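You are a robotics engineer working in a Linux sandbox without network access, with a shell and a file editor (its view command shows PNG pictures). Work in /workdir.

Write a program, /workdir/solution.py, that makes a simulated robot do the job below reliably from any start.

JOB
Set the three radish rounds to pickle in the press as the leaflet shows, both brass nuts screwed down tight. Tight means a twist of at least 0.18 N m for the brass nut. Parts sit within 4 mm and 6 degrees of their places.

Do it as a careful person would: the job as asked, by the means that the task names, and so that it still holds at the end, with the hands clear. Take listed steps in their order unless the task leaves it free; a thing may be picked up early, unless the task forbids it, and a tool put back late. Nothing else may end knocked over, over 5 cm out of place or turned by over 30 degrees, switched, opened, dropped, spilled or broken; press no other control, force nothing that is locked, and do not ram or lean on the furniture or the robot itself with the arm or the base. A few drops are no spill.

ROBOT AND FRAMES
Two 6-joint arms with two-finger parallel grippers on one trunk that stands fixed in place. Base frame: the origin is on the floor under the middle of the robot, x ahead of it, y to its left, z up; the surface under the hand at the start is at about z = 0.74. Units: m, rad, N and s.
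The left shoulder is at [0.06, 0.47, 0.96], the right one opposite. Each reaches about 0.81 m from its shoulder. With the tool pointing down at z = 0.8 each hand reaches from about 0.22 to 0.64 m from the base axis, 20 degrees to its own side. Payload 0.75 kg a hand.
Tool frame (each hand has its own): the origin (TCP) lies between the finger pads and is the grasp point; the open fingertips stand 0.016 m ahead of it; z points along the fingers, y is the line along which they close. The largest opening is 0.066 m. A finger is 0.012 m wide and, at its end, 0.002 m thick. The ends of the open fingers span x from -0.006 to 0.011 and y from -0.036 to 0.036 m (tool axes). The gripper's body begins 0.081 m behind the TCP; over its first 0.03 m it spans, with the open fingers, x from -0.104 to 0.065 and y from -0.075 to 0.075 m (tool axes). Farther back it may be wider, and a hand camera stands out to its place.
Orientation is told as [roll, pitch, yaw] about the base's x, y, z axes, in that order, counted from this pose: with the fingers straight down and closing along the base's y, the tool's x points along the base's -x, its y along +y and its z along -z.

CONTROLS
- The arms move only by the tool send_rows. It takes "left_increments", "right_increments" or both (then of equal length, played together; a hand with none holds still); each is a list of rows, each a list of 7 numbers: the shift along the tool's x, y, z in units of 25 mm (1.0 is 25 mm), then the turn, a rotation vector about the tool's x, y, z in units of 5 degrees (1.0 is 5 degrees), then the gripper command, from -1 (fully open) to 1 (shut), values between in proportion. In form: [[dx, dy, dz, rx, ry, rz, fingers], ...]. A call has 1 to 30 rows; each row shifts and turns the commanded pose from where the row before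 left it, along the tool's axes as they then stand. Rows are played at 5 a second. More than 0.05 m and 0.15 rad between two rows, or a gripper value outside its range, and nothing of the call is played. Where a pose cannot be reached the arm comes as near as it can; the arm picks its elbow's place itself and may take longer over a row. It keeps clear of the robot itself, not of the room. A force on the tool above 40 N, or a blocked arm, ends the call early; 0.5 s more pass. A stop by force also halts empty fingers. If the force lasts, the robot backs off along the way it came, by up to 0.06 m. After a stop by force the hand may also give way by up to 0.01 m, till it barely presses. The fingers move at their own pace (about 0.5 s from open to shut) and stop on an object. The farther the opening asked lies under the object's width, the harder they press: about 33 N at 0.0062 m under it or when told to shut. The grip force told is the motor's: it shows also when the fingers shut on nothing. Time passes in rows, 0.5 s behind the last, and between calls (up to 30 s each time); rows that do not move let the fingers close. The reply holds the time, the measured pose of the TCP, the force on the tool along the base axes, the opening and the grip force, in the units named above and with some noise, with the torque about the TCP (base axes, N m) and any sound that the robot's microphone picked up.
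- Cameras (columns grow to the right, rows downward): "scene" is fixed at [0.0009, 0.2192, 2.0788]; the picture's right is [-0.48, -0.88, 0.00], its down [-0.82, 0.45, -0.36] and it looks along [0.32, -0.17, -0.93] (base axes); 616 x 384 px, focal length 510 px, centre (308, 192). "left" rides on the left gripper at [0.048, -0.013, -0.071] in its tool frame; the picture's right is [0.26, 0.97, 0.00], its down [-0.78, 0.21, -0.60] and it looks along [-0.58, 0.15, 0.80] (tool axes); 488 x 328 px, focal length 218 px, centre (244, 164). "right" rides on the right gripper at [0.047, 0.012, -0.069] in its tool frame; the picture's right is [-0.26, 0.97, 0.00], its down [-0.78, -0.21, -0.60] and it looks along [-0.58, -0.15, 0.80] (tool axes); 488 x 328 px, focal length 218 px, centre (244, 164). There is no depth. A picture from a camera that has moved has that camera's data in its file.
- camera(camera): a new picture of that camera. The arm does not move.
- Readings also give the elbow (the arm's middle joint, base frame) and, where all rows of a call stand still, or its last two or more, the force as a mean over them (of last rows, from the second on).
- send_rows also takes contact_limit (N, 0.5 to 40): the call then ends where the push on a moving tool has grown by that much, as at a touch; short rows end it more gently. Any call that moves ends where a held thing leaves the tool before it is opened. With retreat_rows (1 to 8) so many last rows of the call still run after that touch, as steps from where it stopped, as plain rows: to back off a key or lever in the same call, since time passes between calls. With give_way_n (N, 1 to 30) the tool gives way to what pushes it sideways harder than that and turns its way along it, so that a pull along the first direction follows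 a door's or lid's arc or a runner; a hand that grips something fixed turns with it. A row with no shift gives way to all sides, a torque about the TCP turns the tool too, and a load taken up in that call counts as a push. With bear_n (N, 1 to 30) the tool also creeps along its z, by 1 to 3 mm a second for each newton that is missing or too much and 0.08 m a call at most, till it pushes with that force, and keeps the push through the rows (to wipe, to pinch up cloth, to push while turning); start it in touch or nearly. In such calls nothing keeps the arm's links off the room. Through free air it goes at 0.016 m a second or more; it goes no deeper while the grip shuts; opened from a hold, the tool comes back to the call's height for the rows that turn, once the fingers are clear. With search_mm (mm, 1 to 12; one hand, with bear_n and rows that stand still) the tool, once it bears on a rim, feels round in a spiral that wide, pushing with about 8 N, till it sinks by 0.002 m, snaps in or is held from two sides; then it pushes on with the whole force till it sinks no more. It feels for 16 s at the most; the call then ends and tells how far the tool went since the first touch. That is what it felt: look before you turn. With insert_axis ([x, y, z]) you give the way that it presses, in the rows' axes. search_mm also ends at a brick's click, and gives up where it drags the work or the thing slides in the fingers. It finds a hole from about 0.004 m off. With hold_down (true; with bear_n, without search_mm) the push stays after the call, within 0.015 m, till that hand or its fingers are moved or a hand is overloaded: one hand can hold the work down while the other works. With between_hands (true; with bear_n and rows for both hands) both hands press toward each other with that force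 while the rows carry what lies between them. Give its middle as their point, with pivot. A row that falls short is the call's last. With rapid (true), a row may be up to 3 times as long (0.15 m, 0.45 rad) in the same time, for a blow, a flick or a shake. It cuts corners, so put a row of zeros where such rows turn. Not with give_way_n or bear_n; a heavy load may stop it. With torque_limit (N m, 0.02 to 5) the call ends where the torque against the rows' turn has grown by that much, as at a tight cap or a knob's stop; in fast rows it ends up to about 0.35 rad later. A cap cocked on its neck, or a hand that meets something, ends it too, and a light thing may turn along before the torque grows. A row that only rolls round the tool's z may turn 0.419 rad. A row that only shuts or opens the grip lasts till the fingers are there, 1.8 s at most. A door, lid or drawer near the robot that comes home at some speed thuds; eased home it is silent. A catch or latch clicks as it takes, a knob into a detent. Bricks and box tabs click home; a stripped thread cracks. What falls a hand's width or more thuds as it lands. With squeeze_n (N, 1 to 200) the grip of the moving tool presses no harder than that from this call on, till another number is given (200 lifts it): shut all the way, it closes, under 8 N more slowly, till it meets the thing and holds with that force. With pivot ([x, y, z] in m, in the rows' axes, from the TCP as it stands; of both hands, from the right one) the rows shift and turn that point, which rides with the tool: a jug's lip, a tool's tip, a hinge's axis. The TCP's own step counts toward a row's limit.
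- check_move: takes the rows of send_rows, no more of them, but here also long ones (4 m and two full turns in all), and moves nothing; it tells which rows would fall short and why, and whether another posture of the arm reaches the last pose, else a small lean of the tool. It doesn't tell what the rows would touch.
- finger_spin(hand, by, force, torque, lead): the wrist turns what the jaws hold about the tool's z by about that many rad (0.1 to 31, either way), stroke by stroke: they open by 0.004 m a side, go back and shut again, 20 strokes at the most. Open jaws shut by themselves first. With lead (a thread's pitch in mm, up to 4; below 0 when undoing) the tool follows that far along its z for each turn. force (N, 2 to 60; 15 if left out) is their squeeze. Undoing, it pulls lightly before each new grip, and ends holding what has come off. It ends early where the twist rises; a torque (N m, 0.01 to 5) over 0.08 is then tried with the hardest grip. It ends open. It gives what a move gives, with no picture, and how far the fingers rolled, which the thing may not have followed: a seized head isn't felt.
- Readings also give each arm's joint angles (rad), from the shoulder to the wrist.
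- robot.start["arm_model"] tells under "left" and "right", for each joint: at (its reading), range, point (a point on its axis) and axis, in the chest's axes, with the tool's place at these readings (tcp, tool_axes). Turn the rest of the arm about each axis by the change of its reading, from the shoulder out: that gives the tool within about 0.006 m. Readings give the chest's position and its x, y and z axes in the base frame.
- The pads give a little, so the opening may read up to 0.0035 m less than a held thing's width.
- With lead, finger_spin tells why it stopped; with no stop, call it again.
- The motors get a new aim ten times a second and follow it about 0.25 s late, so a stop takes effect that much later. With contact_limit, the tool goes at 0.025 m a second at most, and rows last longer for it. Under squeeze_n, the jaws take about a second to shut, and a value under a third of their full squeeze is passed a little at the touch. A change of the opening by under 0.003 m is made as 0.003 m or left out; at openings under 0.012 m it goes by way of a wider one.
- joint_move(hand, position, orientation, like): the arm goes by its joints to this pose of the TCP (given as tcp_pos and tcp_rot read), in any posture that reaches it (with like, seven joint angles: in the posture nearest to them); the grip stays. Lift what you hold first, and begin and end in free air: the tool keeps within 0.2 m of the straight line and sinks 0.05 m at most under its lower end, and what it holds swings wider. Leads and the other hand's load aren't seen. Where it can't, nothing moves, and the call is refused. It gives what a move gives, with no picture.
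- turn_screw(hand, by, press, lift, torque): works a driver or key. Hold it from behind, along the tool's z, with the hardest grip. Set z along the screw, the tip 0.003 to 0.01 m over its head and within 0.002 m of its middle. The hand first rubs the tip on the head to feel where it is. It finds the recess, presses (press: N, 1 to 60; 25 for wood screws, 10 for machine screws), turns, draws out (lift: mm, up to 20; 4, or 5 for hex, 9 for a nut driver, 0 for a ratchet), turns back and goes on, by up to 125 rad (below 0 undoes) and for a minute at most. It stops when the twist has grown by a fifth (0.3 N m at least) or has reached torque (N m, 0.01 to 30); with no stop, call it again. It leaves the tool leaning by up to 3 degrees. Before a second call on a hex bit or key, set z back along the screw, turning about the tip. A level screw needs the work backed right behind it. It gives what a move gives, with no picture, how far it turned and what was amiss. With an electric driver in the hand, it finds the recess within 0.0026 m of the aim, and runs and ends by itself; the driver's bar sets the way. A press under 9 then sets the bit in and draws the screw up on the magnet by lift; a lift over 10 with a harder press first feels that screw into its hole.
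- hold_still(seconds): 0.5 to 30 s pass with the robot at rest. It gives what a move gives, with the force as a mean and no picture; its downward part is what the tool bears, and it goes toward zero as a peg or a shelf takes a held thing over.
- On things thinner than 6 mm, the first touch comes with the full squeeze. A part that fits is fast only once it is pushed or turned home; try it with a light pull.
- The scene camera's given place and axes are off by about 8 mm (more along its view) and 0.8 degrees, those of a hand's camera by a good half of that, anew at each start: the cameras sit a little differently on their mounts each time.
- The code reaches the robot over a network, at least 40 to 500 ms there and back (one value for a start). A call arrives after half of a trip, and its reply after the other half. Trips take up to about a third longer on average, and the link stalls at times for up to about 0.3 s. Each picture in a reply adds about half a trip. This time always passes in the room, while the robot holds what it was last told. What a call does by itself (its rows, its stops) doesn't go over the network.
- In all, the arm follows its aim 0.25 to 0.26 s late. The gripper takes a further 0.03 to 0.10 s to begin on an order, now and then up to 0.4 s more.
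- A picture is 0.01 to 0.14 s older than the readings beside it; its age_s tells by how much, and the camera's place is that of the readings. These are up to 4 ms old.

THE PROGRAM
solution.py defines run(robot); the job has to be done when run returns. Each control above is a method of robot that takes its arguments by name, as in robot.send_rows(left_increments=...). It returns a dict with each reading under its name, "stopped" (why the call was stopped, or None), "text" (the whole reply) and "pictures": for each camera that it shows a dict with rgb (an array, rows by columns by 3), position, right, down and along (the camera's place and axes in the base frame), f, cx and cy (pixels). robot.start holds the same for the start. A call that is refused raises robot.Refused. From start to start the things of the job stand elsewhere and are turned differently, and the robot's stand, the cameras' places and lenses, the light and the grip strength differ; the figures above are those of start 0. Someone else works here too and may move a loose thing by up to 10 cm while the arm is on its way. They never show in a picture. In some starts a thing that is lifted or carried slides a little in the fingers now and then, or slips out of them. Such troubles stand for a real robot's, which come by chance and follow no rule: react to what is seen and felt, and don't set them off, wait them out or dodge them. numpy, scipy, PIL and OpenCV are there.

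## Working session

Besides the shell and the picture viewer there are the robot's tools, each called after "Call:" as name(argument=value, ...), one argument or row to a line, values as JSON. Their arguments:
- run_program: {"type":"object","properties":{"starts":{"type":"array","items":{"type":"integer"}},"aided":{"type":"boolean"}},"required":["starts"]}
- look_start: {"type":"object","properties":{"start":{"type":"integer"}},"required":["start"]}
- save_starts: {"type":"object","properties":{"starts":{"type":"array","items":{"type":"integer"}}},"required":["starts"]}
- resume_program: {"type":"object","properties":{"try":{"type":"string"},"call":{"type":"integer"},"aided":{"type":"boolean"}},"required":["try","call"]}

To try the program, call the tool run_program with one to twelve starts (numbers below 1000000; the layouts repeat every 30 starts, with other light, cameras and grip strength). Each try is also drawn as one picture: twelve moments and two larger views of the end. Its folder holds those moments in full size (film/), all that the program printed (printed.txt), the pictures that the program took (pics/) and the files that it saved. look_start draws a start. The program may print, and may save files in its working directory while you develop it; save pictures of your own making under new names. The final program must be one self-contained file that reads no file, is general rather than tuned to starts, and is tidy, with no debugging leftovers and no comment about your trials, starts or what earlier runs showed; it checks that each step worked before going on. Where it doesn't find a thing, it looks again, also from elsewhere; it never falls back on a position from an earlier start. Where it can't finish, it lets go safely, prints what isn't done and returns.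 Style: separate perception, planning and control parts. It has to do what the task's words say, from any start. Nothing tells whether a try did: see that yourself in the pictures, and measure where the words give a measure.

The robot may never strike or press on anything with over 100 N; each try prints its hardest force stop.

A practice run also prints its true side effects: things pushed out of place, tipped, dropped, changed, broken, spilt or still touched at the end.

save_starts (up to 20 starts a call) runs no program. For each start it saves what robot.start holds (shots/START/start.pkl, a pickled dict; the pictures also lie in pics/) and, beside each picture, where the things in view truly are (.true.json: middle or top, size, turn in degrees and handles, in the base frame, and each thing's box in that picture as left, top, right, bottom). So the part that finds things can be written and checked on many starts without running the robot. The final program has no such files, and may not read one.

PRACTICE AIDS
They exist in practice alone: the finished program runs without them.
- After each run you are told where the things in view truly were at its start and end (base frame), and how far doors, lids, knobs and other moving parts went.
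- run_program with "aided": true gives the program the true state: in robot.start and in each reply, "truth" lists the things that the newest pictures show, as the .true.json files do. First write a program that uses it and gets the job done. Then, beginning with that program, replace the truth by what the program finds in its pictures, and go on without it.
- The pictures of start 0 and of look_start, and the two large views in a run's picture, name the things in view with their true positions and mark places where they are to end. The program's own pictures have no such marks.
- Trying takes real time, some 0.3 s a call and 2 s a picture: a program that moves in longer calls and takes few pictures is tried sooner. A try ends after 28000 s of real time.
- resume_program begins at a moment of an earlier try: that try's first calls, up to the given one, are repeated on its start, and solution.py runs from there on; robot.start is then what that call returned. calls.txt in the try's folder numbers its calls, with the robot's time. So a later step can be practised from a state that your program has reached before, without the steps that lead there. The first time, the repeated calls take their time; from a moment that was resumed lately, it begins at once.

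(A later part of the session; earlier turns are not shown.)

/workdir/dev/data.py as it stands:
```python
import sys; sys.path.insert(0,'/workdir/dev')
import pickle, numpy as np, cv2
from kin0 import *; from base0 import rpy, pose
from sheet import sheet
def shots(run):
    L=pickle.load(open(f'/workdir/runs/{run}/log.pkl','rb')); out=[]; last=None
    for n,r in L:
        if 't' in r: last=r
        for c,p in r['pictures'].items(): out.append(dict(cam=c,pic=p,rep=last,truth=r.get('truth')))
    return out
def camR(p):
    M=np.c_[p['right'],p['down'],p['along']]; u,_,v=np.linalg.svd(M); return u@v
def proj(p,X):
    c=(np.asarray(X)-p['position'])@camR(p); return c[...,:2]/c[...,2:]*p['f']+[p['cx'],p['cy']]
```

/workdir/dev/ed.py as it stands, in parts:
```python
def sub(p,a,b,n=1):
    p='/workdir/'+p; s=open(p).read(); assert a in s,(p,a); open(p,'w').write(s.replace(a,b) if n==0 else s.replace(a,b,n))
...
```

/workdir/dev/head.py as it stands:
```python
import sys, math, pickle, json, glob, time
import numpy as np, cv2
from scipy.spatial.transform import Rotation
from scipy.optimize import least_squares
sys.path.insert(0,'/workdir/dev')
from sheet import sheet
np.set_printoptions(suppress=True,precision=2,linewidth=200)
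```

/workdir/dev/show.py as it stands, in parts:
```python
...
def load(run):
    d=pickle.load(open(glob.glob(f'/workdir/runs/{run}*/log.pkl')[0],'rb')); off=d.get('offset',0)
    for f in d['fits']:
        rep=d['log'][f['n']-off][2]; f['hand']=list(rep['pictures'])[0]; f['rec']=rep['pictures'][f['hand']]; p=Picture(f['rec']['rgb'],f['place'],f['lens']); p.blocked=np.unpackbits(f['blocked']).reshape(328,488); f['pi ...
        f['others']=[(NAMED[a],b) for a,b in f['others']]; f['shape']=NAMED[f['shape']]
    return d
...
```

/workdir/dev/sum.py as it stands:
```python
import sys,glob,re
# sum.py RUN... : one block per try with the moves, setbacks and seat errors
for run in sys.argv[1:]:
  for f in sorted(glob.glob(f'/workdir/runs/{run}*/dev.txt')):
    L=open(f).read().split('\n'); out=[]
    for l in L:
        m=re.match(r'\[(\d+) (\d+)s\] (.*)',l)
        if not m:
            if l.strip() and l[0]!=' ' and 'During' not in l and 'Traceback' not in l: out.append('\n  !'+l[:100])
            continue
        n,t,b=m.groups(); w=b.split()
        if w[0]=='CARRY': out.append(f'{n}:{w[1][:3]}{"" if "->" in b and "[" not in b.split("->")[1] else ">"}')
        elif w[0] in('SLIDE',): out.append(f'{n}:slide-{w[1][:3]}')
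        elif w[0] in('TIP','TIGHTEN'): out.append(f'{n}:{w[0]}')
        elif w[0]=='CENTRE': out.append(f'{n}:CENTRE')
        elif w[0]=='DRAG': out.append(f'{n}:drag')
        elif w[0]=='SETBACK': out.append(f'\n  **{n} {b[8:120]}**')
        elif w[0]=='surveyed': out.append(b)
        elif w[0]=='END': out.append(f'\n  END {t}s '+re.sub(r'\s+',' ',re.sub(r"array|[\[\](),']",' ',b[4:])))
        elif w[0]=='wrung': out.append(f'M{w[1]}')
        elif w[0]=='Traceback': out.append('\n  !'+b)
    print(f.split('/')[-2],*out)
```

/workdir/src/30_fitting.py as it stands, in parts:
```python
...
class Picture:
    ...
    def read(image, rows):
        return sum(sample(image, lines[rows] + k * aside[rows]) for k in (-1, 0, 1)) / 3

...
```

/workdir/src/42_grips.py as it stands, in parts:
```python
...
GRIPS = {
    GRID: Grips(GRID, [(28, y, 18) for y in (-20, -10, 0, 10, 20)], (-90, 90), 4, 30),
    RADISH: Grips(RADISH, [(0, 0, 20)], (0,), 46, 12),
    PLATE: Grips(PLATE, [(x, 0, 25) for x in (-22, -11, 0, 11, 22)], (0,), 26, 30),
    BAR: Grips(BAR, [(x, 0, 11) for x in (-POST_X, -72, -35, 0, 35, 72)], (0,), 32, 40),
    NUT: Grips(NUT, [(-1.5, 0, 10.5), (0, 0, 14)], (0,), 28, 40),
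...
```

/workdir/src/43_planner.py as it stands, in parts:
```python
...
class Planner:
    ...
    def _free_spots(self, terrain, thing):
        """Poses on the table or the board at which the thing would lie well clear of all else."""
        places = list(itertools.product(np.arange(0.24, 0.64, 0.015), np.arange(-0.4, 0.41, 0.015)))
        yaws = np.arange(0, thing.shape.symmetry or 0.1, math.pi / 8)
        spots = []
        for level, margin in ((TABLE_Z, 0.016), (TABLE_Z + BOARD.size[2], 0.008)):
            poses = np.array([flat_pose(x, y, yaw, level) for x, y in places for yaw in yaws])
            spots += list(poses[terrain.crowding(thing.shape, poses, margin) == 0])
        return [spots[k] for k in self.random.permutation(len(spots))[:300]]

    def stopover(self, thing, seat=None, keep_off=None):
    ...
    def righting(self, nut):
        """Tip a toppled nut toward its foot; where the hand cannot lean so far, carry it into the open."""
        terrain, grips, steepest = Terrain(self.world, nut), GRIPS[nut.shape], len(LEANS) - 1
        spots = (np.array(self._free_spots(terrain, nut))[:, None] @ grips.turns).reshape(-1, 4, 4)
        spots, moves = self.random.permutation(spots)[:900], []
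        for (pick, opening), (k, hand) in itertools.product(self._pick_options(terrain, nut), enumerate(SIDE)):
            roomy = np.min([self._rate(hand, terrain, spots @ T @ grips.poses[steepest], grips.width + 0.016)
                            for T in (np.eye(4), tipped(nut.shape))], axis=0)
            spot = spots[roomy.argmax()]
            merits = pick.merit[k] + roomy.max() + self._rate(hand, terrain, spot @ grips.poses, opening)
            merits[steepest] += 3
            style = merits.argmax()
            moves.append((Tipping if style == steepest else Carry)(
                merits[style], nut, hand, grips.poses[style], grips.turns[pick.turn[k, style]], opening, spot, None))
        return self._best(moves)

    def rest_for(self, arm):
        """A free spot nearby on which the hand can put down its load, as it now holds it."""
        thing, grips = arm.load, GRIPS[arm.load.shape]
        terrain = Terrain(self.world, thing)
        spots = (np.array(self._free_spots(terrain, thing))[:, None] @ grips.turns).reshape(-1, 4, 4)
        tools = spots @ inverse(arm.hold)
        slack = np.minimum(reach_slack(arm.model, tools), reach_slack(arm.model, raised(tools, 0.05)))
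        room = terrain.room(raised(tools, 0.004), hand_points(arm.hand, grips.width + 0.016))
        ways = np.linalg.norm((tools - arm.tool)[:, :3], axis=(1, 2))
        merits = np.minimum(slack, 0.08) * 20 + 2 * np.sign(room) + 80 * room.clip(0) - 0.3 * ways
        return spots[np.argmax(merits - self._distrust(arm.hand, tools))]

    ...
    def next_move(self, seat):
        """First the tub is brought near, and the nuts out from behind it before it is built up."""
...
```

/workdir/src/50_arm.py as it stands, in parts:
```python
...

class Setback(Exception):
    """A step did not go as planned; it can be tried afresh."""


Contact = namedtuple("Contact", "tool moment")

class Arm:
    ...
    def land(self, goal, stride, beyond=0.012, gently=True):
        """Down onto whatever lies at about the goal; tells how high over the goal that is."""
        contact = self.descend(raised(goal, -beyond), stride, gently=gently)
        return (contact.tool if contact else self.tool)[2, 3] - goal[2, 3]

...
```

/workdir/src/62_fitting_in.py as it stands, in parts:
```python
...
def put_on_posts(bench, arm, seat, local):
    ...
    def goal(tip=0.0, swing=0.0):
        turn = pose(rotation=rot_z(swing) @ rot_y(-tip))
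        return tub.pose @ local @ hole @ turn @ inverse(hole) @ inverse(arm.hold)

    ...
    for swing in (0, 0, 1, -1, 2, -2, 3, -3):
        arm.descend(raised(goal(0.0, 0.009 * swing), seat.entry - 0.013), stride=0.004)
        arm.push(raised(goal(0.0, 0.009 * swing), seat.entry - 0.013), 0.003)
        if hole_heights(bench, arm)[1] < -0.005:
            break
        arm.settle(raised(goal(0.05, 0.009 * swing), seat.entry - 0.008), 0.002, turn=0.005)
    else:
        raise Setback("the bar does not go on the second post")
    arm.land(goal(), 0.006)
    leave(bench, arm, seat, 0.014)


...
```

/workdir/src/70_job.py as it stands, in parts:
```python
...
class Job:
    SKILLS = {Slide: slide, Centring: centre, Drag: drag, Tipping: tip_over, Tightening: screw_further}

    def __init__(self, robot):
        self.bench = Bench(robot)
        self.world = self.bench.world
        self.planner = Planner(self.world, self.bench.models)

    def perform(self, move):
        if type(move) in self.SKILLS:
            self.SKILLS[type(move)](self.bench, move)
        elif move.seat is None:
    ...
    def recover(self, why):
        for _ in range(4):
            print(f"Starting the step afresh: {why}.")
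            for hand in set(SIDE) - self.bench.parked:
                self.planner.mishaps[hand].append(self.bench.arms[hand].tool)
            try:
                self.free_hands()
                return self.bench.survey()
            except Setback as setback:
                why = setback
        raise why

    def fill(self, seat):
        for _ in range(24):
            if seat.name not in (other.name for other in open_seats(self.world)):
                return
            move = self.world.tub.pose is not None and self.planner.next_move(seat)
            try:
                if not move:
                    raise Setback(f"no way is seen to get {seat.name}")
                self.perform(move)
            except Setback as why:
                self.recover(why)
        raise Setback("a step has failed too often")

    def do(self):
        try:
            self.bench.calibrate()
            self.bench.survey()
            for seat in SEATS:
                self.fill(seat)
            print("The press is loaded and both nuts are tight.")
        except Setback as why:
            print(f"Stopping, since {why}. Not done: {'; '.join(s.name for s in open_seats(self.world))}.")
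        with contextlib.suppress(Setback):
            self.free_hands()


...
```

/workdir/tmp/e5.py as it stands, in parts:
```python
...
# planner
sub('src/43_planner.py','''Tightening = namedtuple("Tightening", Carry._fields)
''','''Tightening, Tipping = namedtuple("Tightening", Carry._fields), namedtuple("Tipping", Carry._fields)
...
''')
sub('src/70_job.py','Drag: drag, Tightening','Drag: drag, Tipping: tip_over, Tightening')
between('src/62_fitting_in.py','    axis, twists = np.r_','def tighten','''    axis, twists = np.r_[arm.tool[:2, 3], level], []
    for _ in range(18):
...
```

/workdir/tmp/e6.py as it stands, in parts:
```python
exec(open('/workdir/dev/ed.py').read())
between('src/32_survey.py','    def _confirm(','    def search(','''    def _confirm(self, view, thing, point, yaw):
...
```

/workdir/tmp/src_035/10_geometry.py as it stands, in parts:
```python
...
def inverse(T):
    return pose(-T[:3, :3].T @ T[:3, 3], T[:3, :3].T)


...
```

Call:
resume_program(
  try="039_start9",
  call=401,
  aided=true,
)

```text
start 9: the program ran to its end; ended at 1110 s after 197 calls; force stops 0; side effects: none; picture: runs/040_start9/film.png
truly, at the start (base frame, m): radish round middle [0.605, 0.203, 0.751], turned -29.0 degrees; radish round middle [0.306, 0.236, 0.751], turned 148.0 degrees; radish round middle [0.44, -0.188, 0.751], turned -16.0 degrees; press tub middle [0.486, 0.091, 0.799], turned -92.0 degrees; drain grid middle [0.474, 0.315, 0.751], turned 10.0 degrees; pressing plate middle [0.62, 0.057, 0.76], turned -94.0 degrees; cross bar middle [0.503, -0.077, 0.748], turned 180.0 degrees; brass nut middle [0.542, -0.234, 0.749], turned -117.0 degrees; brass nut middle [0.313, -0.115, 0.749], turned -118.0 degrees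; small cutting board middle [0.372, 0.07, 0.743], turned -90.0 degrees
truly, at the end (base frame, m): press tub middle [0.474, 0.012, 0.799], turned -91.0 degrees; pressing plate middle [0.474, 0.013, 0.809], turned -91.0 degrees; cross bar middle [0.474, 0.011, 0.838], turned -91.0 degrees; brass nut middle [0.472, -0.096, 0.855], turned 164.0 degrees; brass nut middle [0.477, 0.12, 0.855], turned -17.0 degrees; short post middle [0.367, 0.662, 0.771], turned -90.0 degrees; thumb nut middle [0.437, -0.51, 0.75], turned -90.0 degrees; noodle chute middle [0.497, 0.588, 0.764], turned -180.0 degrees; thumb nut middle [0.437, -0.43, 0.75], turned -90.0 degrees; noodle chute middle [0.497, 0.518, 0.764], turned -180.0 degrees; post rack middle [0.502, 0.662, 0.751], turned -90.0 degrees; noodle chute middle [0.497, 0.448, 0.764], turned -180.0 degrees
```

```bash
cd /workdir; python dev/sum.py 040; grep -v "fit " runs/040*/dev.txt | cut -c1-150 | head -50
```

```text
040_start9 401:nut M0.33 504:nut M0.34 
  END 1109s  gri -1. -1. 22.5 0 rad pla 1. 0. 49. 0 bar -1. -0. 90. 0 nut -108. 0.1 107.2 0 108. -1.1 107.2 0 
[401 0s] CARRY nut right lean 0 merit 4.6 [ 527.7 -217.4] -> nut 1 screwed tight
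[406 715s]    settle r 0 [1.8 1.  1.7]  
[408 716s]    fingers 44 -> 44.0 0.1
[408 716s]    settle r 0 [1.8 0.  1. ]  
[411 720s]    descend r 3 [1.1 1.9 3.3]   0.8/1 0.5/1 1.1/1
[412 721s]    fingers 0 -> 27.4 33.0
[425 746s]    settle r 4 [0.5 1.5 0.9]  
[426 746s]    settle r 0 [0.4 1.3 2.6]  
[428 749s]    settle r 2 [0.7 0.1 0.7]  
[433 755s]    descend r 5 [ 1.8 15.1 -0.2] [-0.1  0.1  0. ]  0.4/0 0.1/-0 0.2/5 0.7/12
[437 760s]    settle r 2 [ 0.2  0.3 -2.5]  
[442 766s]    descend r 5 [ 0.7 13.6 -0.4] [-0.1  0.1  0. ]  0.4/-0 0.4/0 0.6/3 0.6/7
[448 773s]    settle r 4 [0.2 1.  0.4]  
[452 778s]    descend r 4 [ 1.3 14.9  0.5] [-0.1  0.1  0. ]  1.0/-0 1.1/0 1.2/7
[456 782s]    settle r 2 [0.6 0.6 2.6]  
[461 789s]    descend r 5 [ 1.5  9.4 -0.2] [-0.1  0.1 -0. ]  0.3/0 0.4/-0 0.7/1 1.3/7
[463 797s]    fingers 40 -> 40.4 0.0
[465 802s]    settle r 1 [1.5 1.2 2.2]  
[466 803s]    fingers 0 -> 27.6 19.5
[468 812s]    fingers 40 -> 39.6 0.0
[469 816s]    settle r 0 [ 0.4  1.2 -0. ]  
[470 817s]    fingers 0 -> 27.6 19.6
[472 827s]    fingers 40 -> 39.6 0.0
[474 831s]    settle r 1 [ 1.1 -1.5  3. ]  
[475 833s]    fingers 0 -> 28.0 19.6
[477 840s]    fingers 40 -> 39.6 0.1
[479 844s]    settle r 1 [0.6 0.6 4. ]  
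[480 846s]    fingers 0 -> 27.6 19.4
[482 853s]    fingers 40 -> 39.6 0.3
[483 856s]    settle r 0 [1.4 1.4 0. ]  
[484 858s]    fingers 0 -> 27.6 19.9
[486 866s]    fingers 40 -> 39.6 0.0
[488 870s]    settle r 1 [0.3 0.  1. ]  
[489 872s]    fingers 0 -> 27.8 19.3
[491 879s]    fingers 40 -> 39.6 0.2
[492 882s]    settle r 0 [0.1 0.1 0. ]  
[493 884s]    fingers 0 -> 28.0 16.3
[494 890s]    roll 4.71 moved [ 0.2 -0.1 -0.9] q6 2.32 lag -0.005 F [-0.3, -0.2, 0.2] M -0.14 open 27.6 | stopped in row 28 (right hand): the torque g
[495 891s]    fingers 40 -> 39.6 0.0
[497 896s]    settle r 1 [ 1.5 -1.3  9. ]  
[498 897s]    fingers 0 -> 27.6 32.9
[499 898s]    roll 0.03 moved [-0.1 -0.  -0. ] q6 -2.35 lag 0.018 F [-1.2, -1.7, 0.3] M 0.29 open 27.6 |  [] | true [(array([  -2., -108.,  106.]), 16
[500 899s]    roll 0.03 moved [-0.   0.1 -0. ] q6 -2.33 lag 0.021 F [-1.7, -2.3, -0.3] M 0.32 open 27.6 |  [] | true [(array([  -2., -108.,  106.]), 1
[501 900s]    roll 0.03 moved [0. 0. 0.] q6 -2.3 lag 0.019 F [-2.9, -2.0, 1.2] M 0.39 open 27.6 |  [] | true [(array([  -2., -108.,  106.]), 165.0, 0)
[501 900s] wrung 0.33
[502 901s]    fingers 40 -> 39.6 0.1
[504 903s]   SEAT est [0. 0. 0.] true [(array([-108. ,    0.1,  107.2]), 0)]
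[504 903s] CARRY nut left lean 0 merit 4.6 [377.   38.2] -> nut 2 screwed tight
[510 921s]    settle l 0 [ 1.1 -0.3 -4.9]  
[512 923s]    fingers 44 -> 43.6 0.1
```

```bash
cd /workdir && awk -F'[][ ]' '$2>=412 && $2<=428' runs/040_start9/dev.txt | cut -c1-160 | tail -14; awk -F'[][ ]' '$2>=520' runs/040_start9/dev.txt | grep "descend\|tub\|wrung" | cut -c1-160; uptime
```

```text
[419 739s]    fit nut 0.88/42 [ 0.3  0.  -0.6] [0. 0. 0.] err [ 0.7 -0.8 -2.8] yaw 0.0 tilt 0.3/0
[419 739s]    fit nut 0.88/42 [ 0.3  0.  -0.6] [0. 0. 0.] err [ 0.7 -0.7 -2.8] yaw 0.0 tilt 0.3/0
[419 739s]    fit tub 0.96/98 [-0.5 -0.9  2.8] [0.7 0.5 0.7] err [ 2.1 -0.9  2.5] yaw 0.4 tilt 0.8/0
[421 741s]    fit nut 0.85/41 [ 0.  -0.1 -0.2] [-0. -0.  0.] err [ 1.1 -0.7 -2.3] yaw 0.0 tilt 0.7/0
[421 741s]    fit nut 0.85/41 [ 0.4 -0.2 -0.7] [ 0. -0.  0.] err [ 0.8 -0.8 -2.8] yaw 0.0 tilt 0.7/0
[421 741s]    fit nut 0.85/41 [ 0.4 -0.2 -0.7] [ 0. -0.  0.] err [ 0.7 -0.8 -2.8] yaw 0.0 tilt 0.7/0
[421 741s]    fit tub 0.94/76 [-0.1 -0.   0.7] [ 0.2 -0.   0. ] err [ 2.3 -1.   3.2] yaw 0.4 tilt 0.9/0
[425 746s]    settle r 4 [0.5 1.5 0.9]  
[426 746s]    fit nut 0.85/41 [ 0.1  0.  -0.2] [0. 0. 0.] err [ 0.6 -0.6 -3.5] yaw 0.0 tilt 0.6/1
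[426 746s]    fit nut 0.85/41 [ 0.2 -0.  -0.4] [0. 0. 0.] err [ 0.5 -0.6 -3.6] yaw 0.0 tilt 0.6/1
[426 746s]    fit nut 0.85/41 [ 0.2 -0.  -0.4] [0. 0. 0.] err [ 0.5 -0.6 -3.7] yaw 0.0 tilt 0.6/1
[426 746s]    fit tub 0.96/77 [ 0.3 -0.  -0. ] [ 0.1 -0.1 -0.1] err [ 2.4 -0.8  3.2] yaw 0.3 tilt 1.0/0
[426 746s]    settle r 0 [0.4 1.3 2.6]  
[428 749s]    settle r 2 [0.7 0.1 0.7]  
[523 947s]    fit tub 0.88/49 [0.  0.8 1.3] [-1.  -0.4 -0.7] err [-0.4 -1.6  1. ] yaw -0.4 tilt 1.1/0
[525 950s]    fit tub 1.00/46 [ 0.5 -0.4 -1.1] [0.3 0.1 0.3] err [ 0.5 -1.1 -0.1] yaw -0.1 tilt 0.8/0
[528 952s]    fit tub 0.98/45 [-0.   0.  -0.3] [ 0.1 -0.1  0.1] err [ 0.6 -1.2 -0.3] yaw -0.0 tilt 0.7/0
[532 958s]    descend l 3 [ 1.8 20.9  1.6] [0.1 0.  0. ]  0.6/1 1.2/10
[540 968s]    descend l 4 [ 2.6 15.6  2.6] [0.1 0.2 0. ]  1.0/1 2.4/0 2.7/10
[588 1092s] wrung 0.34
 02:06:03 up  9:48,  0 users,  load average: 0.05, 0.03, 0.03
```

```bash
cd /workdir && grep -h -B1 "fingers 46 -> 46" runs/03[5-9]*/dev.txt | grep descend | cut -c1-110; cat src/00_head.py
```

```text
[499 895s]    descend r 5 [ 3.3 12.3 -2.4] [-0.2  0.2 -0. ]  0.5/0 1.8/0 2.0/2 2.0/10
[411 662s]    descend r 5 [ 0.5  9.4 -1. ] [-0.2  0.2  0.1]  0.1/-0 0.5/-0 0.3/1 0.4/7
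[453 766s]    descend r 4 [ 1.8 11.   5.2] [-0.2  0.   0.2]  1.9/1 1.5/-0 1.7/7
[389 733s]    descend r 5 [ 3.8 11.9 -1.3] [-0.1  0.2 -0. ]  1.1/1 1.7/1 1.5/3 2.9/9
[422 741s]    descend r 5 [ 4.6 11.9  3.3] [-0.1  0.2  0. ]  1.4/0 0.5/-0 0.8/2 4.4/6
[376 701s]    descend r 5 [1.1 9.2 2.4] [-0.3  0.  -0. ]  1.5/-0 1.3/2 1.1/4 1.1/12
[402 660s]    descend r 4 [ 0.6  9.8 -4.1] [-0.1  0.  -0. ]  0.8/-0 0.9/-0 0.6/6
[45 95s]    descend r 4 [ 0.1 12.7  4. ] [-0.2  0.  -0.1]  2.0/0 1.0/0 0.5/5
[47 106s]    descend r 5 [ 2.2 12.5 -1.3] [-0.3  0.3 -0. ]  0.4/-0 0.3/0 0.6/3 2.1/13
[46 110s]    descend r 5 [ 2.4 12.9 -1.3] [-0.2  0.2 -0. ]  0.6/0 0.8/0 1.3/2 2.5/10
"""Assemble the pickle press: grid, three radish rounds, plate, cross bar and two nuts.

The file has five parts: geometry, models, perception, planning and control, and the job,
which strings them together in the order of the leaflet.
"""
import contextlib
import functools
import itertools
import math
from collections import namedtuple

import cv2
import numpy as np
from scipy.spatial.transform import Rotation
```

```bash
cd /workdir && for f in runs/03[5-9]*/dev.txt; do awk '/holes/{h=$0; getline; if($0~/descend/ && $0!~/descend . 0/){d=$0; getline; if($0~/fingers/) print substr(h,1,45), substr(d,12,90)}}' $f; done; grep -c holes runs/03[5-9]*/dev.txt | tr '\n' ' '
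```

```text
[1011 1494s]    holes [-10.1 -11.7] [array([- ]    descend r 5 [ 1.6 11.6  5.7] [-0.1  0.1  0.3]  1.7/-0 2.0/-0 1.6/1 1.7/6
[531 941s]    holes [-13.7 -14.4] [array([-10    descend r 5 [0.2 9.4 1.8] [-0.3  0.1  0. ]  0.8/-0 0.7/1 0.3/4 0.5/14
[406 656s]    holes [-12.2 -11.9] [array([-10    descend r 5 [ 0.5  9.4 -1. ] [-0.2  0.2  0.1]  0.1/-0 0.5/-0 0.3/1 0.4/7
[449 761s]    holes [-14.4 -12.6] [array([-10    descend r 4 [ 1.8 11.   5.2] [-0.2  0.   0.2]  1.9/1 1.5/-0 1.7/7
[419 775s]    holes [-12.5 -13.3] [array([-10    descend r 5 [ 0.2 10.1  0. ] [-0.3  0.1 -0.1]  0.8/0 0.9/-1 0.1/2 0.1/12
[452 777s]    holes [-14.9 -14.8] [array([-10    descend r 5 [1.1 9.3 2.9] [-0.3  0.2  0.1]  0.3/0 0.6/0 0.9/5 1.2/13
[371 694s]    holes [-12.4 -12.4] [array([-10    descend r 5 [1.1 9.2 2.4] [-0.3  0.  -0. ]  1.5/-0 1.3/2 1.1/4 1.1/12
[398 655s]    holes [-15.5 -15.5] [array([-10    descend r 4 [ 0.6  9.8 -4.1] [-0.1  0.  -0. ]  0.8/-0 0.9/-0 0.6/6
[334 524s]    holes [-12.  -10.9] [array([-10    descend r 5 [1.2 9.9 3.6] [-0.2  0.1  0.1]  0.5/-0 1.3/1 1.3/1 1.4/10
[425 712s]    holes [-13.4 -14.9] [array([-11    descend r 5 [0.1 9.7 1.3] [-0.3  0.  -0.1]  0.7/0 0.3/0 0.3/2 0.3/12
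[761 1106s]    holes [-14.1 -13.8] [array([-1     descend r 4 [0.5 9.5 0.4] [0.  0.1 0.1]  0.3/1 0.4/1 0.5/4
[382 694s]    holes [-11.2 -12.5] [array([-10    descend r 5 [ 0.8  9.  -0.3] [-0.2  0.2  0.1]  0.6/-1 1.0/-1 1.0/0 0.9/9
[370 635s]    holes [-13.2 -13.7] [array([-10    descend r 5 [ 0.4 10.  -1.6] [0.1 0.1 0.1]  1.1/1 0.4/1 0.1/1 0.5/7
[394 688s]    holes [-13.4 -13.2] [array([107    descend l 4 [ 0.4 11.6 -1. ] [0.2 0.  0.1]  0.7/0 1.0/-1 0.5/4
runs/035_start0/dev.txt:0 runs/035_start3/dev.txt:5 runs/035_start5/dev.txt:2 runs/035_start8/dev.txt:2 runs/036_start0/dev.txt:2 runs/036_start1/dev.txt:2 runs/036_start5/dev.txt:2 runs/037_start1/dev.txt:2 runs/037_start2/dev.txt:2 runs/037_start4/dev.txt:2 runs/037_start6/dev.txt:2 runs/038_start6/dev.txt:0 runs/039_start10/dev.txt:2 runs/039_start11/dev.txt:2 runs/039_start7/dev.txt:2 runs/039_start9/dev.txt:2 
```

```bash
cd /workdir && cat > tmp/e.py <<'E'
exec(open('/workdir/dev/ed.py').read())
sub('src/62_fitting_in.py','''    arm.land(goal(), 0.006)
''','''    if arm.land(goal(), 0.006) > 0.005:
        raise Setback("the bar does not come down on the plate")
''')
sub('src/43_planner.py','''        return [spots[k] for k in self.random.permutation(len(spots))[:300]]
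''','''        return np.reshape(spots, (-1, 4, 4))[self.random.permutation(len(spots))[:300]]

    def _turned_spots(self, terrain, thing):
        """Free spots, each at all the turns that leave the thing the same."""
        spots = (self._free_spots(terrain, thing)[:, None] @ GRIPS[thing.shape].turns).reshape(-1, 4, 4)
        if not len(spots):
            raise Setback(f"there is no free spot for the {thing.shape.name}")
        return spots
''')
sub('src/43_planner.py','''        spots = (np.array(self._free_spots(terrain, nut))[:, None] @ grips.turns).reshape(-1, 4, 4)
        spots, moves = self.random.permutation(spots)[:900], []
''','''        spots, moves = self.random.permutation(self._turned_spots(terrain, nut))[:900], []
''')
sub('src/43_planner.py','''        spots = (np.array(self._free_spots(terrain, thing))[:, None] @ grips.turns).reshape(-1, 4, 4)
        tools = spots @ inverse(arm.hold)''','''        spots = self._turned_spots(terrain, thing)
        tools = spots @ inverse(arm.hold)''')
sub('src/50_arm.py','''class Setback(Exception):
    """A step did not go as planned; it can be tried afresh."""


''','')
sub('src/00_head.py','''from scipy.spatial.transform import Rotation
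''','''from scipy.spatial.transform import Rotation


class Setback(Exception):
    """A step did not go as planned; it can be tried afresh."""
''')
sub('src/70_job.py','''            move = self.world.tub.pose is not None and self.planner.next_move(seat)
            try:
''','''            try:
                move = self.world.tub.pose is not None and self.planner.next_move(seat)
''')
sub('src/70_job.py','''Tightening: screw_further}
''','''Tightening: screw_further}
    TROUBLE = (Setback, ValueError)  # the latter where a fit or a plan has no solution
''')
sub('src/70_job.py','except Setback as setback','except self.TROUBLE as setback')
sub('src/70_job.py','except Setback as why','except self.TROUBLE as why',0)
sub('src/70_job.py','suppress(Setback)','suppress(*self.TROUBLE)')
E
python tmp/e.py; tail -5 src/00_head.py | cat -A | tail -5; head -5 src/10_geometry.py; dev/go.sh 9
```

```text
$
class Setback(Exception):$
    """A step did not go as planned; it can be tried afresh."""$
$
$
# ======================================================================================
# Geometry: poses are 4 x 4 matrices, lengths are in metres
# ======================================================================================

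MM = 0.001
2580 solution.py
```

Call:
run_program(
  starts=[29,12,13,14],
  aided=true,
)

```text
start 29: the program ran to its end; ended at 477 s after 227 calls; force stops 0; side effects: none; picture: runs/041_start29/film.png
truly, at the start (base frame, m): radish round middle [0.328, 0.064, 0.755], turned 49.0 degrees; radish round middle [0.367, -0.306, 0.751], turned 39.0 degrees; radish round middle [0.314, -0.023, 0.755], turned 60.0 degrees; press tub middle [0.49, -0.02, 0.799], turned -90.0 degrees; drain grid middle [0.434, 0.224, 0.751], turned -136.0 degrees; pressing plate middle [0.634, 0.002, 0.76], turned -104.0 degrees; cross bar middle [0.559, -0.211, 0.748], turned -5.0 degrees; brass nut middle [0.534, -0.321, 0.749], turned 13.0 degrees; brass nut middle [0.645, -0.311, 0.749], turned -161.0 degrees; small cutting board middle [0.365, -0.041, 0.743], turned -82.0 degrees; noodle chute middle [0.497, 0.348, 0.764], turned 180.0 degrees; thumb nut middle [0.437, -0.53, 0.75], turned -90.0 degrees; noodle chute middle [0.497, 0.418, 0.764], turned 180.0 degrees; fan guard middle [0.607, -0.545, 0.774], turned -90.0 degrees
truly, at the end (base frame, m): radish round middle [0.477, -0.013, 0.778], turned 47.0 degrees; radish round middle [0.367, -0.306, 0.751], turned 39.0 degrees; radish round middle [0.314, -0.023, 0.755], turned 60.0 degrees; press tub middle [0.477, -0.015, 0.799], turned -91.0 degrees; drain grid middle [0.477, -0.016, 0.774], turned -91.0 degrees; pressing plate middle [0.634, 0.002, 0.76], turned -104.0 degrees; cross bar middle [0.559, -0.211, 0.748], turned -5.0 degrees; brass nut middle [0.534, -0.321, 0.749], turned 13.0 degrees; brass nut middle [0.645, -0.311, 0.749], turned -161.0 degrees; thumb nut middle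 [0.437, -0.61, 0.75], turned -90.0 degrees; thumb nut middle [0.437, -0.53, 0.75], turned -90.0 degrees; tall post middle [0.547, 0.562, 0.811], turned -90.0 degrees; post rack middle [0.502, 0.562, 0.751], turned -90.0 degrees; noodle chute middle [0.497, 0.488, 0.764], turned 180.0 degrees; tall post middle [0.592, 0.562, 0.811], turned -90.0 degrees; noodle chute middle [0.497, 0.418, 0.764], turned 180.0 degrees
Starting the step afresh: the radish round is not where it was.
Starting the step afresh: no way is seen to get a radish round in bay 1.
Starting the step afresh: no way is seen to get a radish round in bay 1.
Starting the step afresh: no way is seen to get a radish round in bay 1.
Starting the step afresh: the radish round is not where it was.

start 12: the program ran to its end; ended at 1246 s after 571 calls; force stops 0; side effects: none; picture: runs/041_start12/film.png
truly, at the start (base frame, m): radish round middle [0.522, 0.151, 0.751], turned -80.0 degrees; radish round middle [0.373, 0.0, 0.757], turned -82.0 degrees; radish round middle [0.607, -0.286, 0.751], turned 162.0 degrees; press tub middle [0.497, -0.03, 0.799], turned -90.0 degrees; drain grid middle [0.418, 0.218, 0.751], turned -90.0 degrees; pressing plate middle [0.621, -0.06, 0.76], turned 95.0 degrees; cross bar middle [0.504, -0.211, 0.748], turned 1.0 degrees; brass nut middle [0.287, -0.292, 0.749], turned 20.0 degrees; brass nut middle [0.315, -0.21, 0.749], turned 97.0 degrees; small cutting board middle [0.373, 0.0, 0.743], turned -82.0 degrees; thumb nut middle [0.437, -0.53, 0.75], turned -90.0 degrees
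truly, at the end (base frame, m): press tub middle [0.467, -0.015, 0.799], turned -90.0 degrees; drain grid middle [0.469, -0.017, 0.774], turned -90.0 degrees; pressing plate middle [0.465, -0.016, 0.809], turned 90.0 degrees; cross bar middle [0.468, -0.014, 0.838], turned 90.0 degrees; brass nut middle [0.467, -0.123, 0.855], turned 139.0 degrees; brass nut middle [0.467, 0.093, 0.855], turned 99.0 degrees; short post middle [0.367, 0.562, 0.771], turned -90.0 degrees; short post middle [0.412, 0.562, 0.771], turned -90.0 degrees; medium post middle [0.457, 0.562, 0.791], turned -90.0 degrees; thumb nut middle [0.437, -0.61, 0.75], turned -90.0 degrees; thumb nut middle [0.437, -0.53, 0.75], turned -90.0 degrees; medium post middle [0.502, 0.562, 0.791], turned -90.0 degrees; tall post middle [0.547, 0.562, 0.811], turned -90.0 degrees; post rack middle [0.502, 0.562, 0.751], turned -90.0 degrees; noodle chute middle [0.497, 0.488, 0.764], turned -180.0 degrees; tall post middle [0.592, 0.562, 0.811], turned -90.0 degrees

start 13: the program ran to its end; ended at 1270 s after 707 calls; force stops 0; side effects: none; picture: runs/041_start13/film.png
truly, at the start (base frame, m): radish round middle [0.295, -0.032, 0.751], turned -88.0 degrees; radish round middle [0.309, 0.051, 0.751], turned 63.0 degrees; radish round middle [0.399, -0.046, 0.757], turned -84.0 degrees; press tub middle [0.508, -0.031, 0.799], turned -93.0 degrees; drain grid middle [0.356, 0.19, 0.751], turned 78.0 degrees; pressing plate middle [0.64, -0.038, 0.76], turned -86.0 degrees; cross bar middle [0.497, -0.27, 0.748], turned -8.0 degrees; brass nut middle [0.37, -0.185, 0.749], turned 150.0 degrees; brass nut middle [0.616, -0.196, 0.749], turned 25.0 degrees; small cutting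 board middle [0.372, -0.03, 0.743], turned -90.0 degrees; noodle chute middle [0.497, 0.348, 0.764], turned 180.0 degrees; noodle chute middle [0.497, 0.418, 0.764], turned 180.0 degrees
truly, at the end (base frame, m): press tub middle [0.47, -0.006, 0.799], turned -91.0 degrees; pressing plate middle [0.469, -0.006, 0.809], turned -91.0 degrees; cross bar middle [0.47, -0.005, 0.838], turned 89.0 degrees; brass nut middle [0.471, 0.102, 0.855], turned 147.0 degrees; brass nut middle [0.468, -0.114, 0.855], turned 83.0 degrees; short post middle [0.367, 0.562, 0.771], turned -90.0 degrees; short post middle [0.412, 0.562, 0.771], turned -90.0 degrees; medium post middle [0.457, 0.562, 0.791], turned -90.0 degrees; thumb nut middle [0.437, -0.61, 0.75], turned -90.0 degrees; medium post middle [0.502, 0.562, 0.791], turned -90.0 degrees; thumb nut middle [0.437, -0.53, 0.75], turned -90.0 degrees; tall post middle [0.547, 0.562, 0.811], turned -90.0 degrees; post rack middle [0.502, 0.562, 0.751], turned -90.0 degrees; noodle chute middle [0.497, 0.488, 0.764], turned 180.0 degrees; tall post middle [0.592, 0.562, 0.811], turned -90.0 degrees; noodle chute middle [0.497, 0.418, 0.764], turned 180.0 degrees
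Starting the step afresh: the radish round is not where it was.
Starting the step afresh: the nut does not lie as was thought.

start 14: the program ran to its end; ended at 1237 s after 633 calls; force stops 0; side effects: none; picture: runs/041_start14/film.png
truly, at the start (base frame, m): radish round middle [0.444, 0.262, 0.751], turned 36.0 degrees; radish round middle [0.313, 0.128, 0.755], turned 56.0 degrees; radish round middle [0.31, -0.114, 0.751], turned 148.0 degrees; press tub middle [0.51, 0.052, 0.799], turned -89.0 degrees; drain grid middle [0.338, 0.29, 0.751], turned 75.0 degrees; pressing plate middle [0.627, 0.069, 0.76], turned -92.0 degrees; cross bar middle [0.487, -0.147, 0.748], turned 1.0 degrees; brass nut middle [0.649, -0.073, 0.749], turned -82.0 degrees; brass nut middle [0.571, -0.217, 0.749], turned 26.0 degrees; small cutting board middle [0.364, 0.065, 0.743], turned -85.0 degrees; thumb nut middle [0.437, -0.43, 0.75], turned -90.0 degrees
truly, at the end (base frame, m): press tub middle [0.471, 0.014, 0.799], turned -93.0 degrees; drain grid middle [0.472, 0.015, 0.774], turned -92.0 degrees; pressing plate middle [0.471, 0.013, 0.809], turned -93.0 degrees; cross bar middle [0.471, 0.015, 0.838], turned 87.0 degrees; brass nut middle [0.476, 0.122, 0.855], turned -176.0 degrees; brass nut middle [0.466, -0.094, 0.855], turned 26.0 degrees; short post middle [0.367, 0.662, 0.771], turned -90.0 degrees; short post middle [0.412, 0.662, 0.771], turned -90.0 degrees; medium post middle [0.457, 0.662, 0.791], turned -90.0 degrees; thumb nut middle [0.437, -0.51, 0.75], turned -90.0 degrees; medium post middle [0.502, 0.662, 0.791], turned -90.0 degrees; noodle chute middle [0.497, 0.588, 0.764], turned -180.0 degrees; tall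 post middle [0.547, 0.662, 0.811], turned -90.0 degrees; thumb nut middle [0.437, -0.43, 0.75], turned -90.0 degrees; noodle chute middle [0.497, 0.518, 0.764], turned -180.0 degrees; post rack middle [0.502, 0.662, 0.751], turned -90.0 degrees
Starting the step afresh: the right arm stopped short (stopped in row 1 (right hand): the held thing left the tool; the commanded pose is now the measured one).
```

```bash
cd /workdir; python dev/sum.py 041
```

```text
041_start12 surveyed [] [7, -1, 4, 8, 7, 6, 3, 7, 8, 8] 25:slide-cut 43:drag 63:drag 87:gri 126:rad 172:rad 211:rad 249:nut> 275:slide-pla 295:slide-pla 314:pla 346:bar 381:nut M0.33 471:nut M0.34 
  END 1245s  gri -2. -2. 22.5 0 rad pla -1. 2. 49. 0 bar 1. -1. 90. 0 nut -108. 0. 107.2 0 108. 0. 107.2 0 
041_start13 surveyed [] [5, -1, 9, 8, 4, 4, 5, 6, 6, 1] 25:rad> 51:drag 73:drag 96:gri 137:rad 181:rad 
  **183 the radish round is not where it was** 188:rad 226:rad 269:nut> 296:nut> 320:slide-pla 339:slide-pla 357:pla 396:bar 433:nut 
  **436 the nut does not lie as was thought** 441:nut M0.1 M0.34 560:nut M0.25 M0.25 M0.32 
  END 1270s  gri rad pla -0. 1. 49. 0 bar 1. 0. 90. 0 nut 108. 0.9 107.2 0 -108. 0.1 107.2 0 
041_start14 surveyed [] [4, -1, 3, 5, 2, 4, 3, 2, 3, 4] 24:drag 45:drag 70:gri 108:rad 152:rad 191:rad> 216:rad 256:nut> 283:slide-pla 305:pla 347:bar 382:nut 
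  **397 the right arm stopped short (stopped in row 1 (right hand): the held thing left the tool; the commanded pose is ** 406:nut M0.09 M0.32 526:nut M0.34 
  END 1236s  gri 1.1 -0.9 22.5 0 rad pla -1. -0.1 49. 0 bar 1. 0.1 90. 0 nut 108.1 0.7 107.2 0 -108.1 -0.7 107.2 0 
041_start29 surveyed [] [8, -1, 5, 7, 9, 15, 438, 417, 11, 10] 30:drag 49:drag 72:gri 114:rad> 139:rad 178:slide-rad 
  **182 the radish round is not where it was** 
  **193 no way is seen to get a radish round in bay 1** 
  **200 no way is seen to get a radish round in bay 1** 
  **207 no way is seen to get a radish round in bay 1** 214:slide-rad 
  **216 the radish round is not where it was** 
  **227 no way is seen to get a radish round in bay 1** 
  !Traceback (most recent call last): 
  !<run_path>.Setback: no way is seen to get a radish round in bay 1 
  !AssertionError
```

```bash
cd /workdir && cat dev/show.py; grep -n "camera" runs/041_start29/calls.txt | grep scene | head -20 | cut -c1-60 | tr '\n' ';'; awk -F'[][ ]' '$2>=176' runs/041_start29/dev.txt | cut -c1-160 | head -50; awk -F'[][ ]' '$2<=30' runs/041_start29/dev.txt | grep -v tub| cut -c1-160 | head
```

```text
exec(open('/workdir/dev/lib.py').read())
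NAMED={s.name:s for s in (TUB,GRID,RADISH,PLATE,BAR,NUT,BOARD,UPTURNED_NUT,FALLEN_NUT)}
def load(run):
    d=pickle.load(open(glob.glob(f'/workdir/runs/{run}*/log.pkl')[0],'rb')); off=d.get('offset',0)
    for f in d['fits']:
        rep=d['log'][f['n']-off][2]; f['hand']=list(rep['pictures'])[0]; f['rec']=rep['pictures'][f['hand']]; p=Picture(f['rec']['rgb'],f['place'],f['lens']); p.blocked=np.unpackbits(f['blocked']).reshape(328,488); f['pic']=p
        f['others']=[(NAMED[a],b) for a,b in f['others']]; f['shape']=NAMED[f['shape']]
    return d
if __name__=='__main__':
    d=load(sys.argv[1]); ns=eval(sys.argv[2]); z=float(sys.argv[3]) if len(sys.argv)>3 else 1; ims=[]
    for n in ns:
        fs=[f for f in d['fits'] if f['n']==n]
        if fs: ims.append(overlay(fs[0]['pic'],[(f['shape'],f['pose'],match_edges(f['pic'],f['shape'],f['pose'],spread(.1,.1),f['others'])) for f in fs],z))
        else: ims.append(cv2.resize(list(d['log'][n-d.get('offset',0)][2]['pictures'].values())[0]['rgb'][:,:,::-1].astype(np.uint8),(int(488*z),int(328*z))))
    sheet(ims,max(1,int(1950//(488*z))),'/workdir/tmp/a.png',1,ns)
[178 331s]    fit tub 0.98/159 [1.  0.5 0.9] [ 0.5 -0.5 -0.6] err [7.3 1.5 0.5] yaw 0.6 tilt 0.7/0
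[178 331s]    fit radis 1.04/67 [-2.   0.6  0.2] [-0. -0.  0.] err [ 6.5 -2.3  0.6] yaw 0.0 tilt 0.7/0
[178 331s]   SEAT est [-2.   0.6  0.2] true [(array([ 2. ,  0. , 27.5]), 0)]
[178 331s] SLIDE radish round left 0 [417.4 492.7] [-100.  -20.]
[182 345s]    fit radis 0.36/26 [ 1.9 -4.2  0.1] [0. 0. 0.] err [-57.7 501.6 -27.4] yaw 0.0 tilt 0.0/0
[182 345s] SETBACK the radish round is not where it was
[189 358s]    fit radis 0.49/35 [ 1.   2.4 -1.4] [ 0.  -0.  -0.2] err [-63.2 505.3 -28.9] yaw 0.0 tilt 0.0/0
[189 358s]    fit radis 0.41/29 [-2.8 -2.4 -1.6] [ 0. -0. -0.] err [-37.8 433.5 -29.1] yaw 0.0 tilt 0.0/0
[189 358s]    fit radis 0.36/26 [-0.3 -2.   0.6] [-0. -0.  0.] err [-26.6 506.7 -26.9] yaw 0.0 tilt 0.0/0
[189 358s]    fit radis 0.33/23 [-4.4 -3.6  0.6] [ 0. -0. -0.] err [  1.4 508.1 -26.9] yaw 0.0 tilt 0.0/0
[189 358s]    fit radis 0.39/28 [ 1.  -1.5  0. ] [-0. -0. -0.] err [ -2.  434.3 -27.5] yaw 0.0 tilt 0.0/0
[191 364s]    fit radis 0.52/31 [-4.4 -7.1 -0.4] [ 0.  0. -0.] err [252.3 -46.  -27.9] yaw 0.0 tilt 0.0/0
[191 364s]    fit radis 0.55/14 [ 0.8  5.9 -1.1] [0. 0. 0.] err [ 59.  -25.9 -14.6] yaw 0.0 tilt 0.0/0
[191 364s]    fit radis 0.53/37 [1.  7.2 0.4] [-0.   0.   0.2] err [266.5 100.  -27.1] yaw 0.0 tilt 0.0/0
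[191 364s]    fit radis 0.47/28 [-1.4 -2.1 -2.6] [-0.  -0.  -0.1] err [ -5.3 368.7 -30.1] yaw 0.0 tilt 0.0/0
[191 364s]    fit radis 0.46/32 [ 0.5  3.3 -0.5] [0. 0. 0.] err [245.5  52.1 -28. ] yaw 0.0 tilt 0.0/0
[193 370s] SETBACK no way is seen to get a radish round in bay 1
[196 385s]    fit radis 0.46/32 [3.2 2.  0.1] [-0.  -0.   0.1] err [-61.  504.9 -27.4] yaw 0.0 tilt 0.0/0
[196 385s]    fit radis 0.43/31 [ 0.3 -2.1 -0.6] [ 0.  -0.   0.1] err [-31.8 433.7 -28.1] yaw 0.0 tilt 0.0/0
[196 385s]    fit radis 0.39/27 [ 2.5 -1.9  0.6] [-0. -0.  0.] err [-26.8 506.9 -26.9] yaw 0.0 tilt 0.0/0
[196 385s]    fit radis 0.36/26 [ 0.  -3.6  1.9] [ 0. -0.  0.] err [  5.8 508.  -25.6] yaw 0.0 tilt 0.0/0
[196 385s]    fit radis 0.42/28 [ 0.7 -3.1  1.9] [ 0.  -0.  -0.1] err [ 44.4 435.6 -25.6] yaw 0.0 tilt 0.0/0
[198 390s]    fit radis 0.56/34 [-5.1 -8.9 -0.7] [0. 0. 0.] err [251.6 -47.8 -28.2] yaw 0.0 tilt 0.0/0
[198 390s]    fit radis 0.70/26 [ 5.1 20.2 -0.8] [ 0. -0.  0.] err [ 63.3 -11.5 -14.3] yaw 0.0 tilt 0.0/0
[198 390s]    fit radis 0.50/36 [-3.3 -1.5 -0.9] [-0.   0.   0.2] err [268.  100.1 -28.4] yaw 0.0 tilt 0.0/0
[198 390s]    fit radis 0.49/29 [-6.   1.7  0.4] [-0.  0.  0.] err [ -9.8 372.4 -27.1] yaw 0.0 tilt 0.0/0
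[198 390s]    fit radis 0.45/32 [0.3 6.4 0.5] [-0.  0. -0.] err [245.2  55.3 -27. ] yaw 0.0 tilt 0.0/0
[200 397s] SETBACK no way is seen to get a radish round in bay 1
[203 408s]    fit radis 0.44/31 [3.3 1.8 0.4] [-0.  -0.  -0.2] err [-60.9 504.7 -27.1] yaw 0.0 tilt 0.0/0
[203 408s]    fit radis 0.40/28 [ 1.  -2.   0.7] [-0. -0. -0.] err [-28.2 506.7 -26.8] yaw 0.0 tilt 0.0/0
[203 408s]    fit radis 0.41/29 [-0.2 -2.  -1.3] [ 0.  -0.  -0.2] err [-26.5 433.8 -28.8] yaw 0.0 tilt 0.0/0
[203 408s]    fit radis 0.35/25 [-3.4 -3.4  1. ] [ 0.  -0.   0.1] err [  5.3 508.2 -26.5] yaw 0.0 tilt 0.0/0
[205 413s]    fit radis 0.52/31 [-3.7 -6.2 -0.3] [0. 0. 0.] err [253.  -45.1 -27.8] yaw 0.0 tilt 0.0/0
[205 413s]    fit radis 0.48/13 [-0.2  3.1 -0.3] [-0. -0. -0.] err [ 58.1 -25.7 -13.8] yaw 0.0 tilt 0.0/0
[205 413s]    fit radis 0.49/35 [0.3 7.1 0.8] [-0.   0.   0.2] err [265.8  99.9 -26.7] yaw 0.0 tilt 0.0/0
[205 413s]    fit radis 0.46/31 [-0.4  4.2  0.4] [0. 0. 0.] err [244.6  53.2 -27.1] yaw 0.0 tilt 0.0/0
[205 413s]    fit radis 0.44/28 [-6.3  0.3  1.6] [-0.   0.  -0.1] err [-10.1 371.2 -25.9] yaw 0.0 tilt 0.0/0
[207 420s] SETBACK no way is seen to get a radish round in bay 1
[210 432s]    fit radis 0.47/33 [ 1.   2.9 -1.9] [ 0.  -0.  -0.2] err [-63.2 505.8 -29.4] yaw 0.0 tilt 0.0/0
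[210 432s]    fit radis 0.46/33 [-4.6 -1.8 -2.1] [ 0.  -0.  -0.3] err [-39.6 434.  -29.6] yaw 0.0 tilt 0.0/0
[210 432s]    fit radis 0.37/26 [ 5.9 -1.7  0.9] [-0.  0.  0.] err [-23.3 507.1 -26.6] yaw 0.0 tilt 0.0/0
[210 432s]    fit radis 0.38/27 [-0.2 -3.5  1.7] [ 0. -0. -0.] err [  5.6 508.2 -25.8] yaw 0.0 tilt 0.0/0
[212 437s]    fit radis 0.55/32 [-3.5 -5.9 -0.6] [0. 0. 0.] err [253.1 -44.8 -28.1] yaw 0.0 tilt 0.0/0
[212 437s]    fit radis 0.56/23 [10.4 15.  -0.2] [-0.  0.  0.] err [ 68.7 -13.9 -13.7] yaw 0.0 tilt 0.0/0
[212 437s]    fit radis 0.51/36 [-3.3 -1.5 -0.8] [-0.  -0.   0.2] err [268.1 100.1 -28.3] yaw 0.0 tilt 0.0/0
[212 437s]    fit radis 0.41/28 [-0.2  2.1 -0.5] [0.  0.  0.1] err [244.8  51.  -28. ] yaw 0.0 tilt 0.0/0
[212 437s]    fit radis 0.42/29 [-6.5  0.9  1. ] [-0. -0.  0.] err [-10.3 371.7 -26.5] yaw 0.0 tilt 0.0/0
[214 444s] SLIDE radish round left 0 [437.4 421. ] [-10. -30.]
[216 452s]    fit radis 0.30/22 [-1.3 -2.1  1.5] [ 0.  -0.   0.1] err [-40.9 432.  -26. ] yaw 0.0 tilt 0.0/0
[216 452s] SETBACK the radish round is not where it was
[27 74s]    fit radis 0.65/46 [ 0.1 -0.1  0.7] [-0.1 -0.  -0. ] err [  9.1 -11.7  -3.8] yaw 0.0 tilt 0.1/12
[27 74s]    fit radis 0.46/33 [ 1.7 -0.1 -1.6] [-0.  -0.  -0.2] err [ 89.4 428.7  -6.1] yaw 0.0 tilt 0.0/12
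[27 74s]    fit radis 0.41/29 [-0.7 -1.8 -1.5] [ 0.  -0.  -0.2] err [122. 357.  -6.] yaw 0.0 tilt 0.0/12
[27 74s]    fit radis 0.37/26 [ 1.1 -1.7  0.4] [-0. -0. -0.] err [120.9 430.   -4.1] yaw 0.0 tilt 0.0/12
[27 74s]    fit radis 0.34/24 [ 1.1 -3.7  2. ] [ 0. -0.  0.] err [153.  430.9  -2.5] yaw 0.0 tilt 0.0/12
[29 79s]    fit radis 0.54/31 [-4.3 -7.  -0.4] [ 0.   0.  -0.1] err [415.3 -35.8  -4.9] yaw 0.0 tilt 0.0/10
[29 79s]    fit radis 0.42/8 [ 0.9 -1.9  0.3] [ 0.  0. -0.] err [222.8 -24.8  17.8] yaw 0.0 tilt 0.0/10
[29 79s]    fit radis 0.24/12 [5.5 4.5 1.7] [-0. -0.  0.] err [167.6 -43.4  19.2] yaw 0.0 tilt 0.0/12
[29 79s]    fit radis 0.52/37 [-2.7 -1.7 -0.9] [0.  0.  0.2] err [417.5  22.9  -5.4] yaw 0.0 tilt 0.0/12
[29 79s]    fit radis 0.43/29 [ 1.   3.1 -0.7] [ 0.  0. -0.] err [394.9 -25.   -5.2] yaw 0.0 tilt 0.0/12
```

```bash
cd /workdir && cat > tmp/t.py <<'E'
exec(open('/workdir/dev/lib.py').read())
d=pickle.load(open('runs/041_start29/log.pkl','rb'))
ims=[]
for n,(name,kw,rep) in enumerate(d['log'][:32]):
    if name=='camera' and n>=23:
        r=list(rep['pictures'].values())[0]['rgb']; print(n,kw,r.shape,(r>=250).all(2).mean())
        if kw['camera']=='scene': sc=cv2.resize(r[:,:,::-1].astype(np.uint8),None,fx=2,fy=2,interpolation=cv2.INTER_CUBIC)
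        else: ims.append(r[:,:,::-1].astype(np.uint8))
im=np.zeros((768+328,1232,3),np.uint8); im[:768]=sc
for k,i in enumerate(ims[:2]): im[768:,k*500:k*500+488]=i
cv2.imwrite('tmp/a.png',im)
E
python tmp/t.py
```

```text
24 {'camera': 'scene'} (384, 616, 3) 0.35392146915584416
25 {'camera': 'scene'} (384, 616, 3) 0.3540821158008658
27 {'camera': 'left'} (328, 488, 3) 0.0074595161935225906
29 {'camera': 'left'} (328, 488, 3) 6.24750099960016e-05
```

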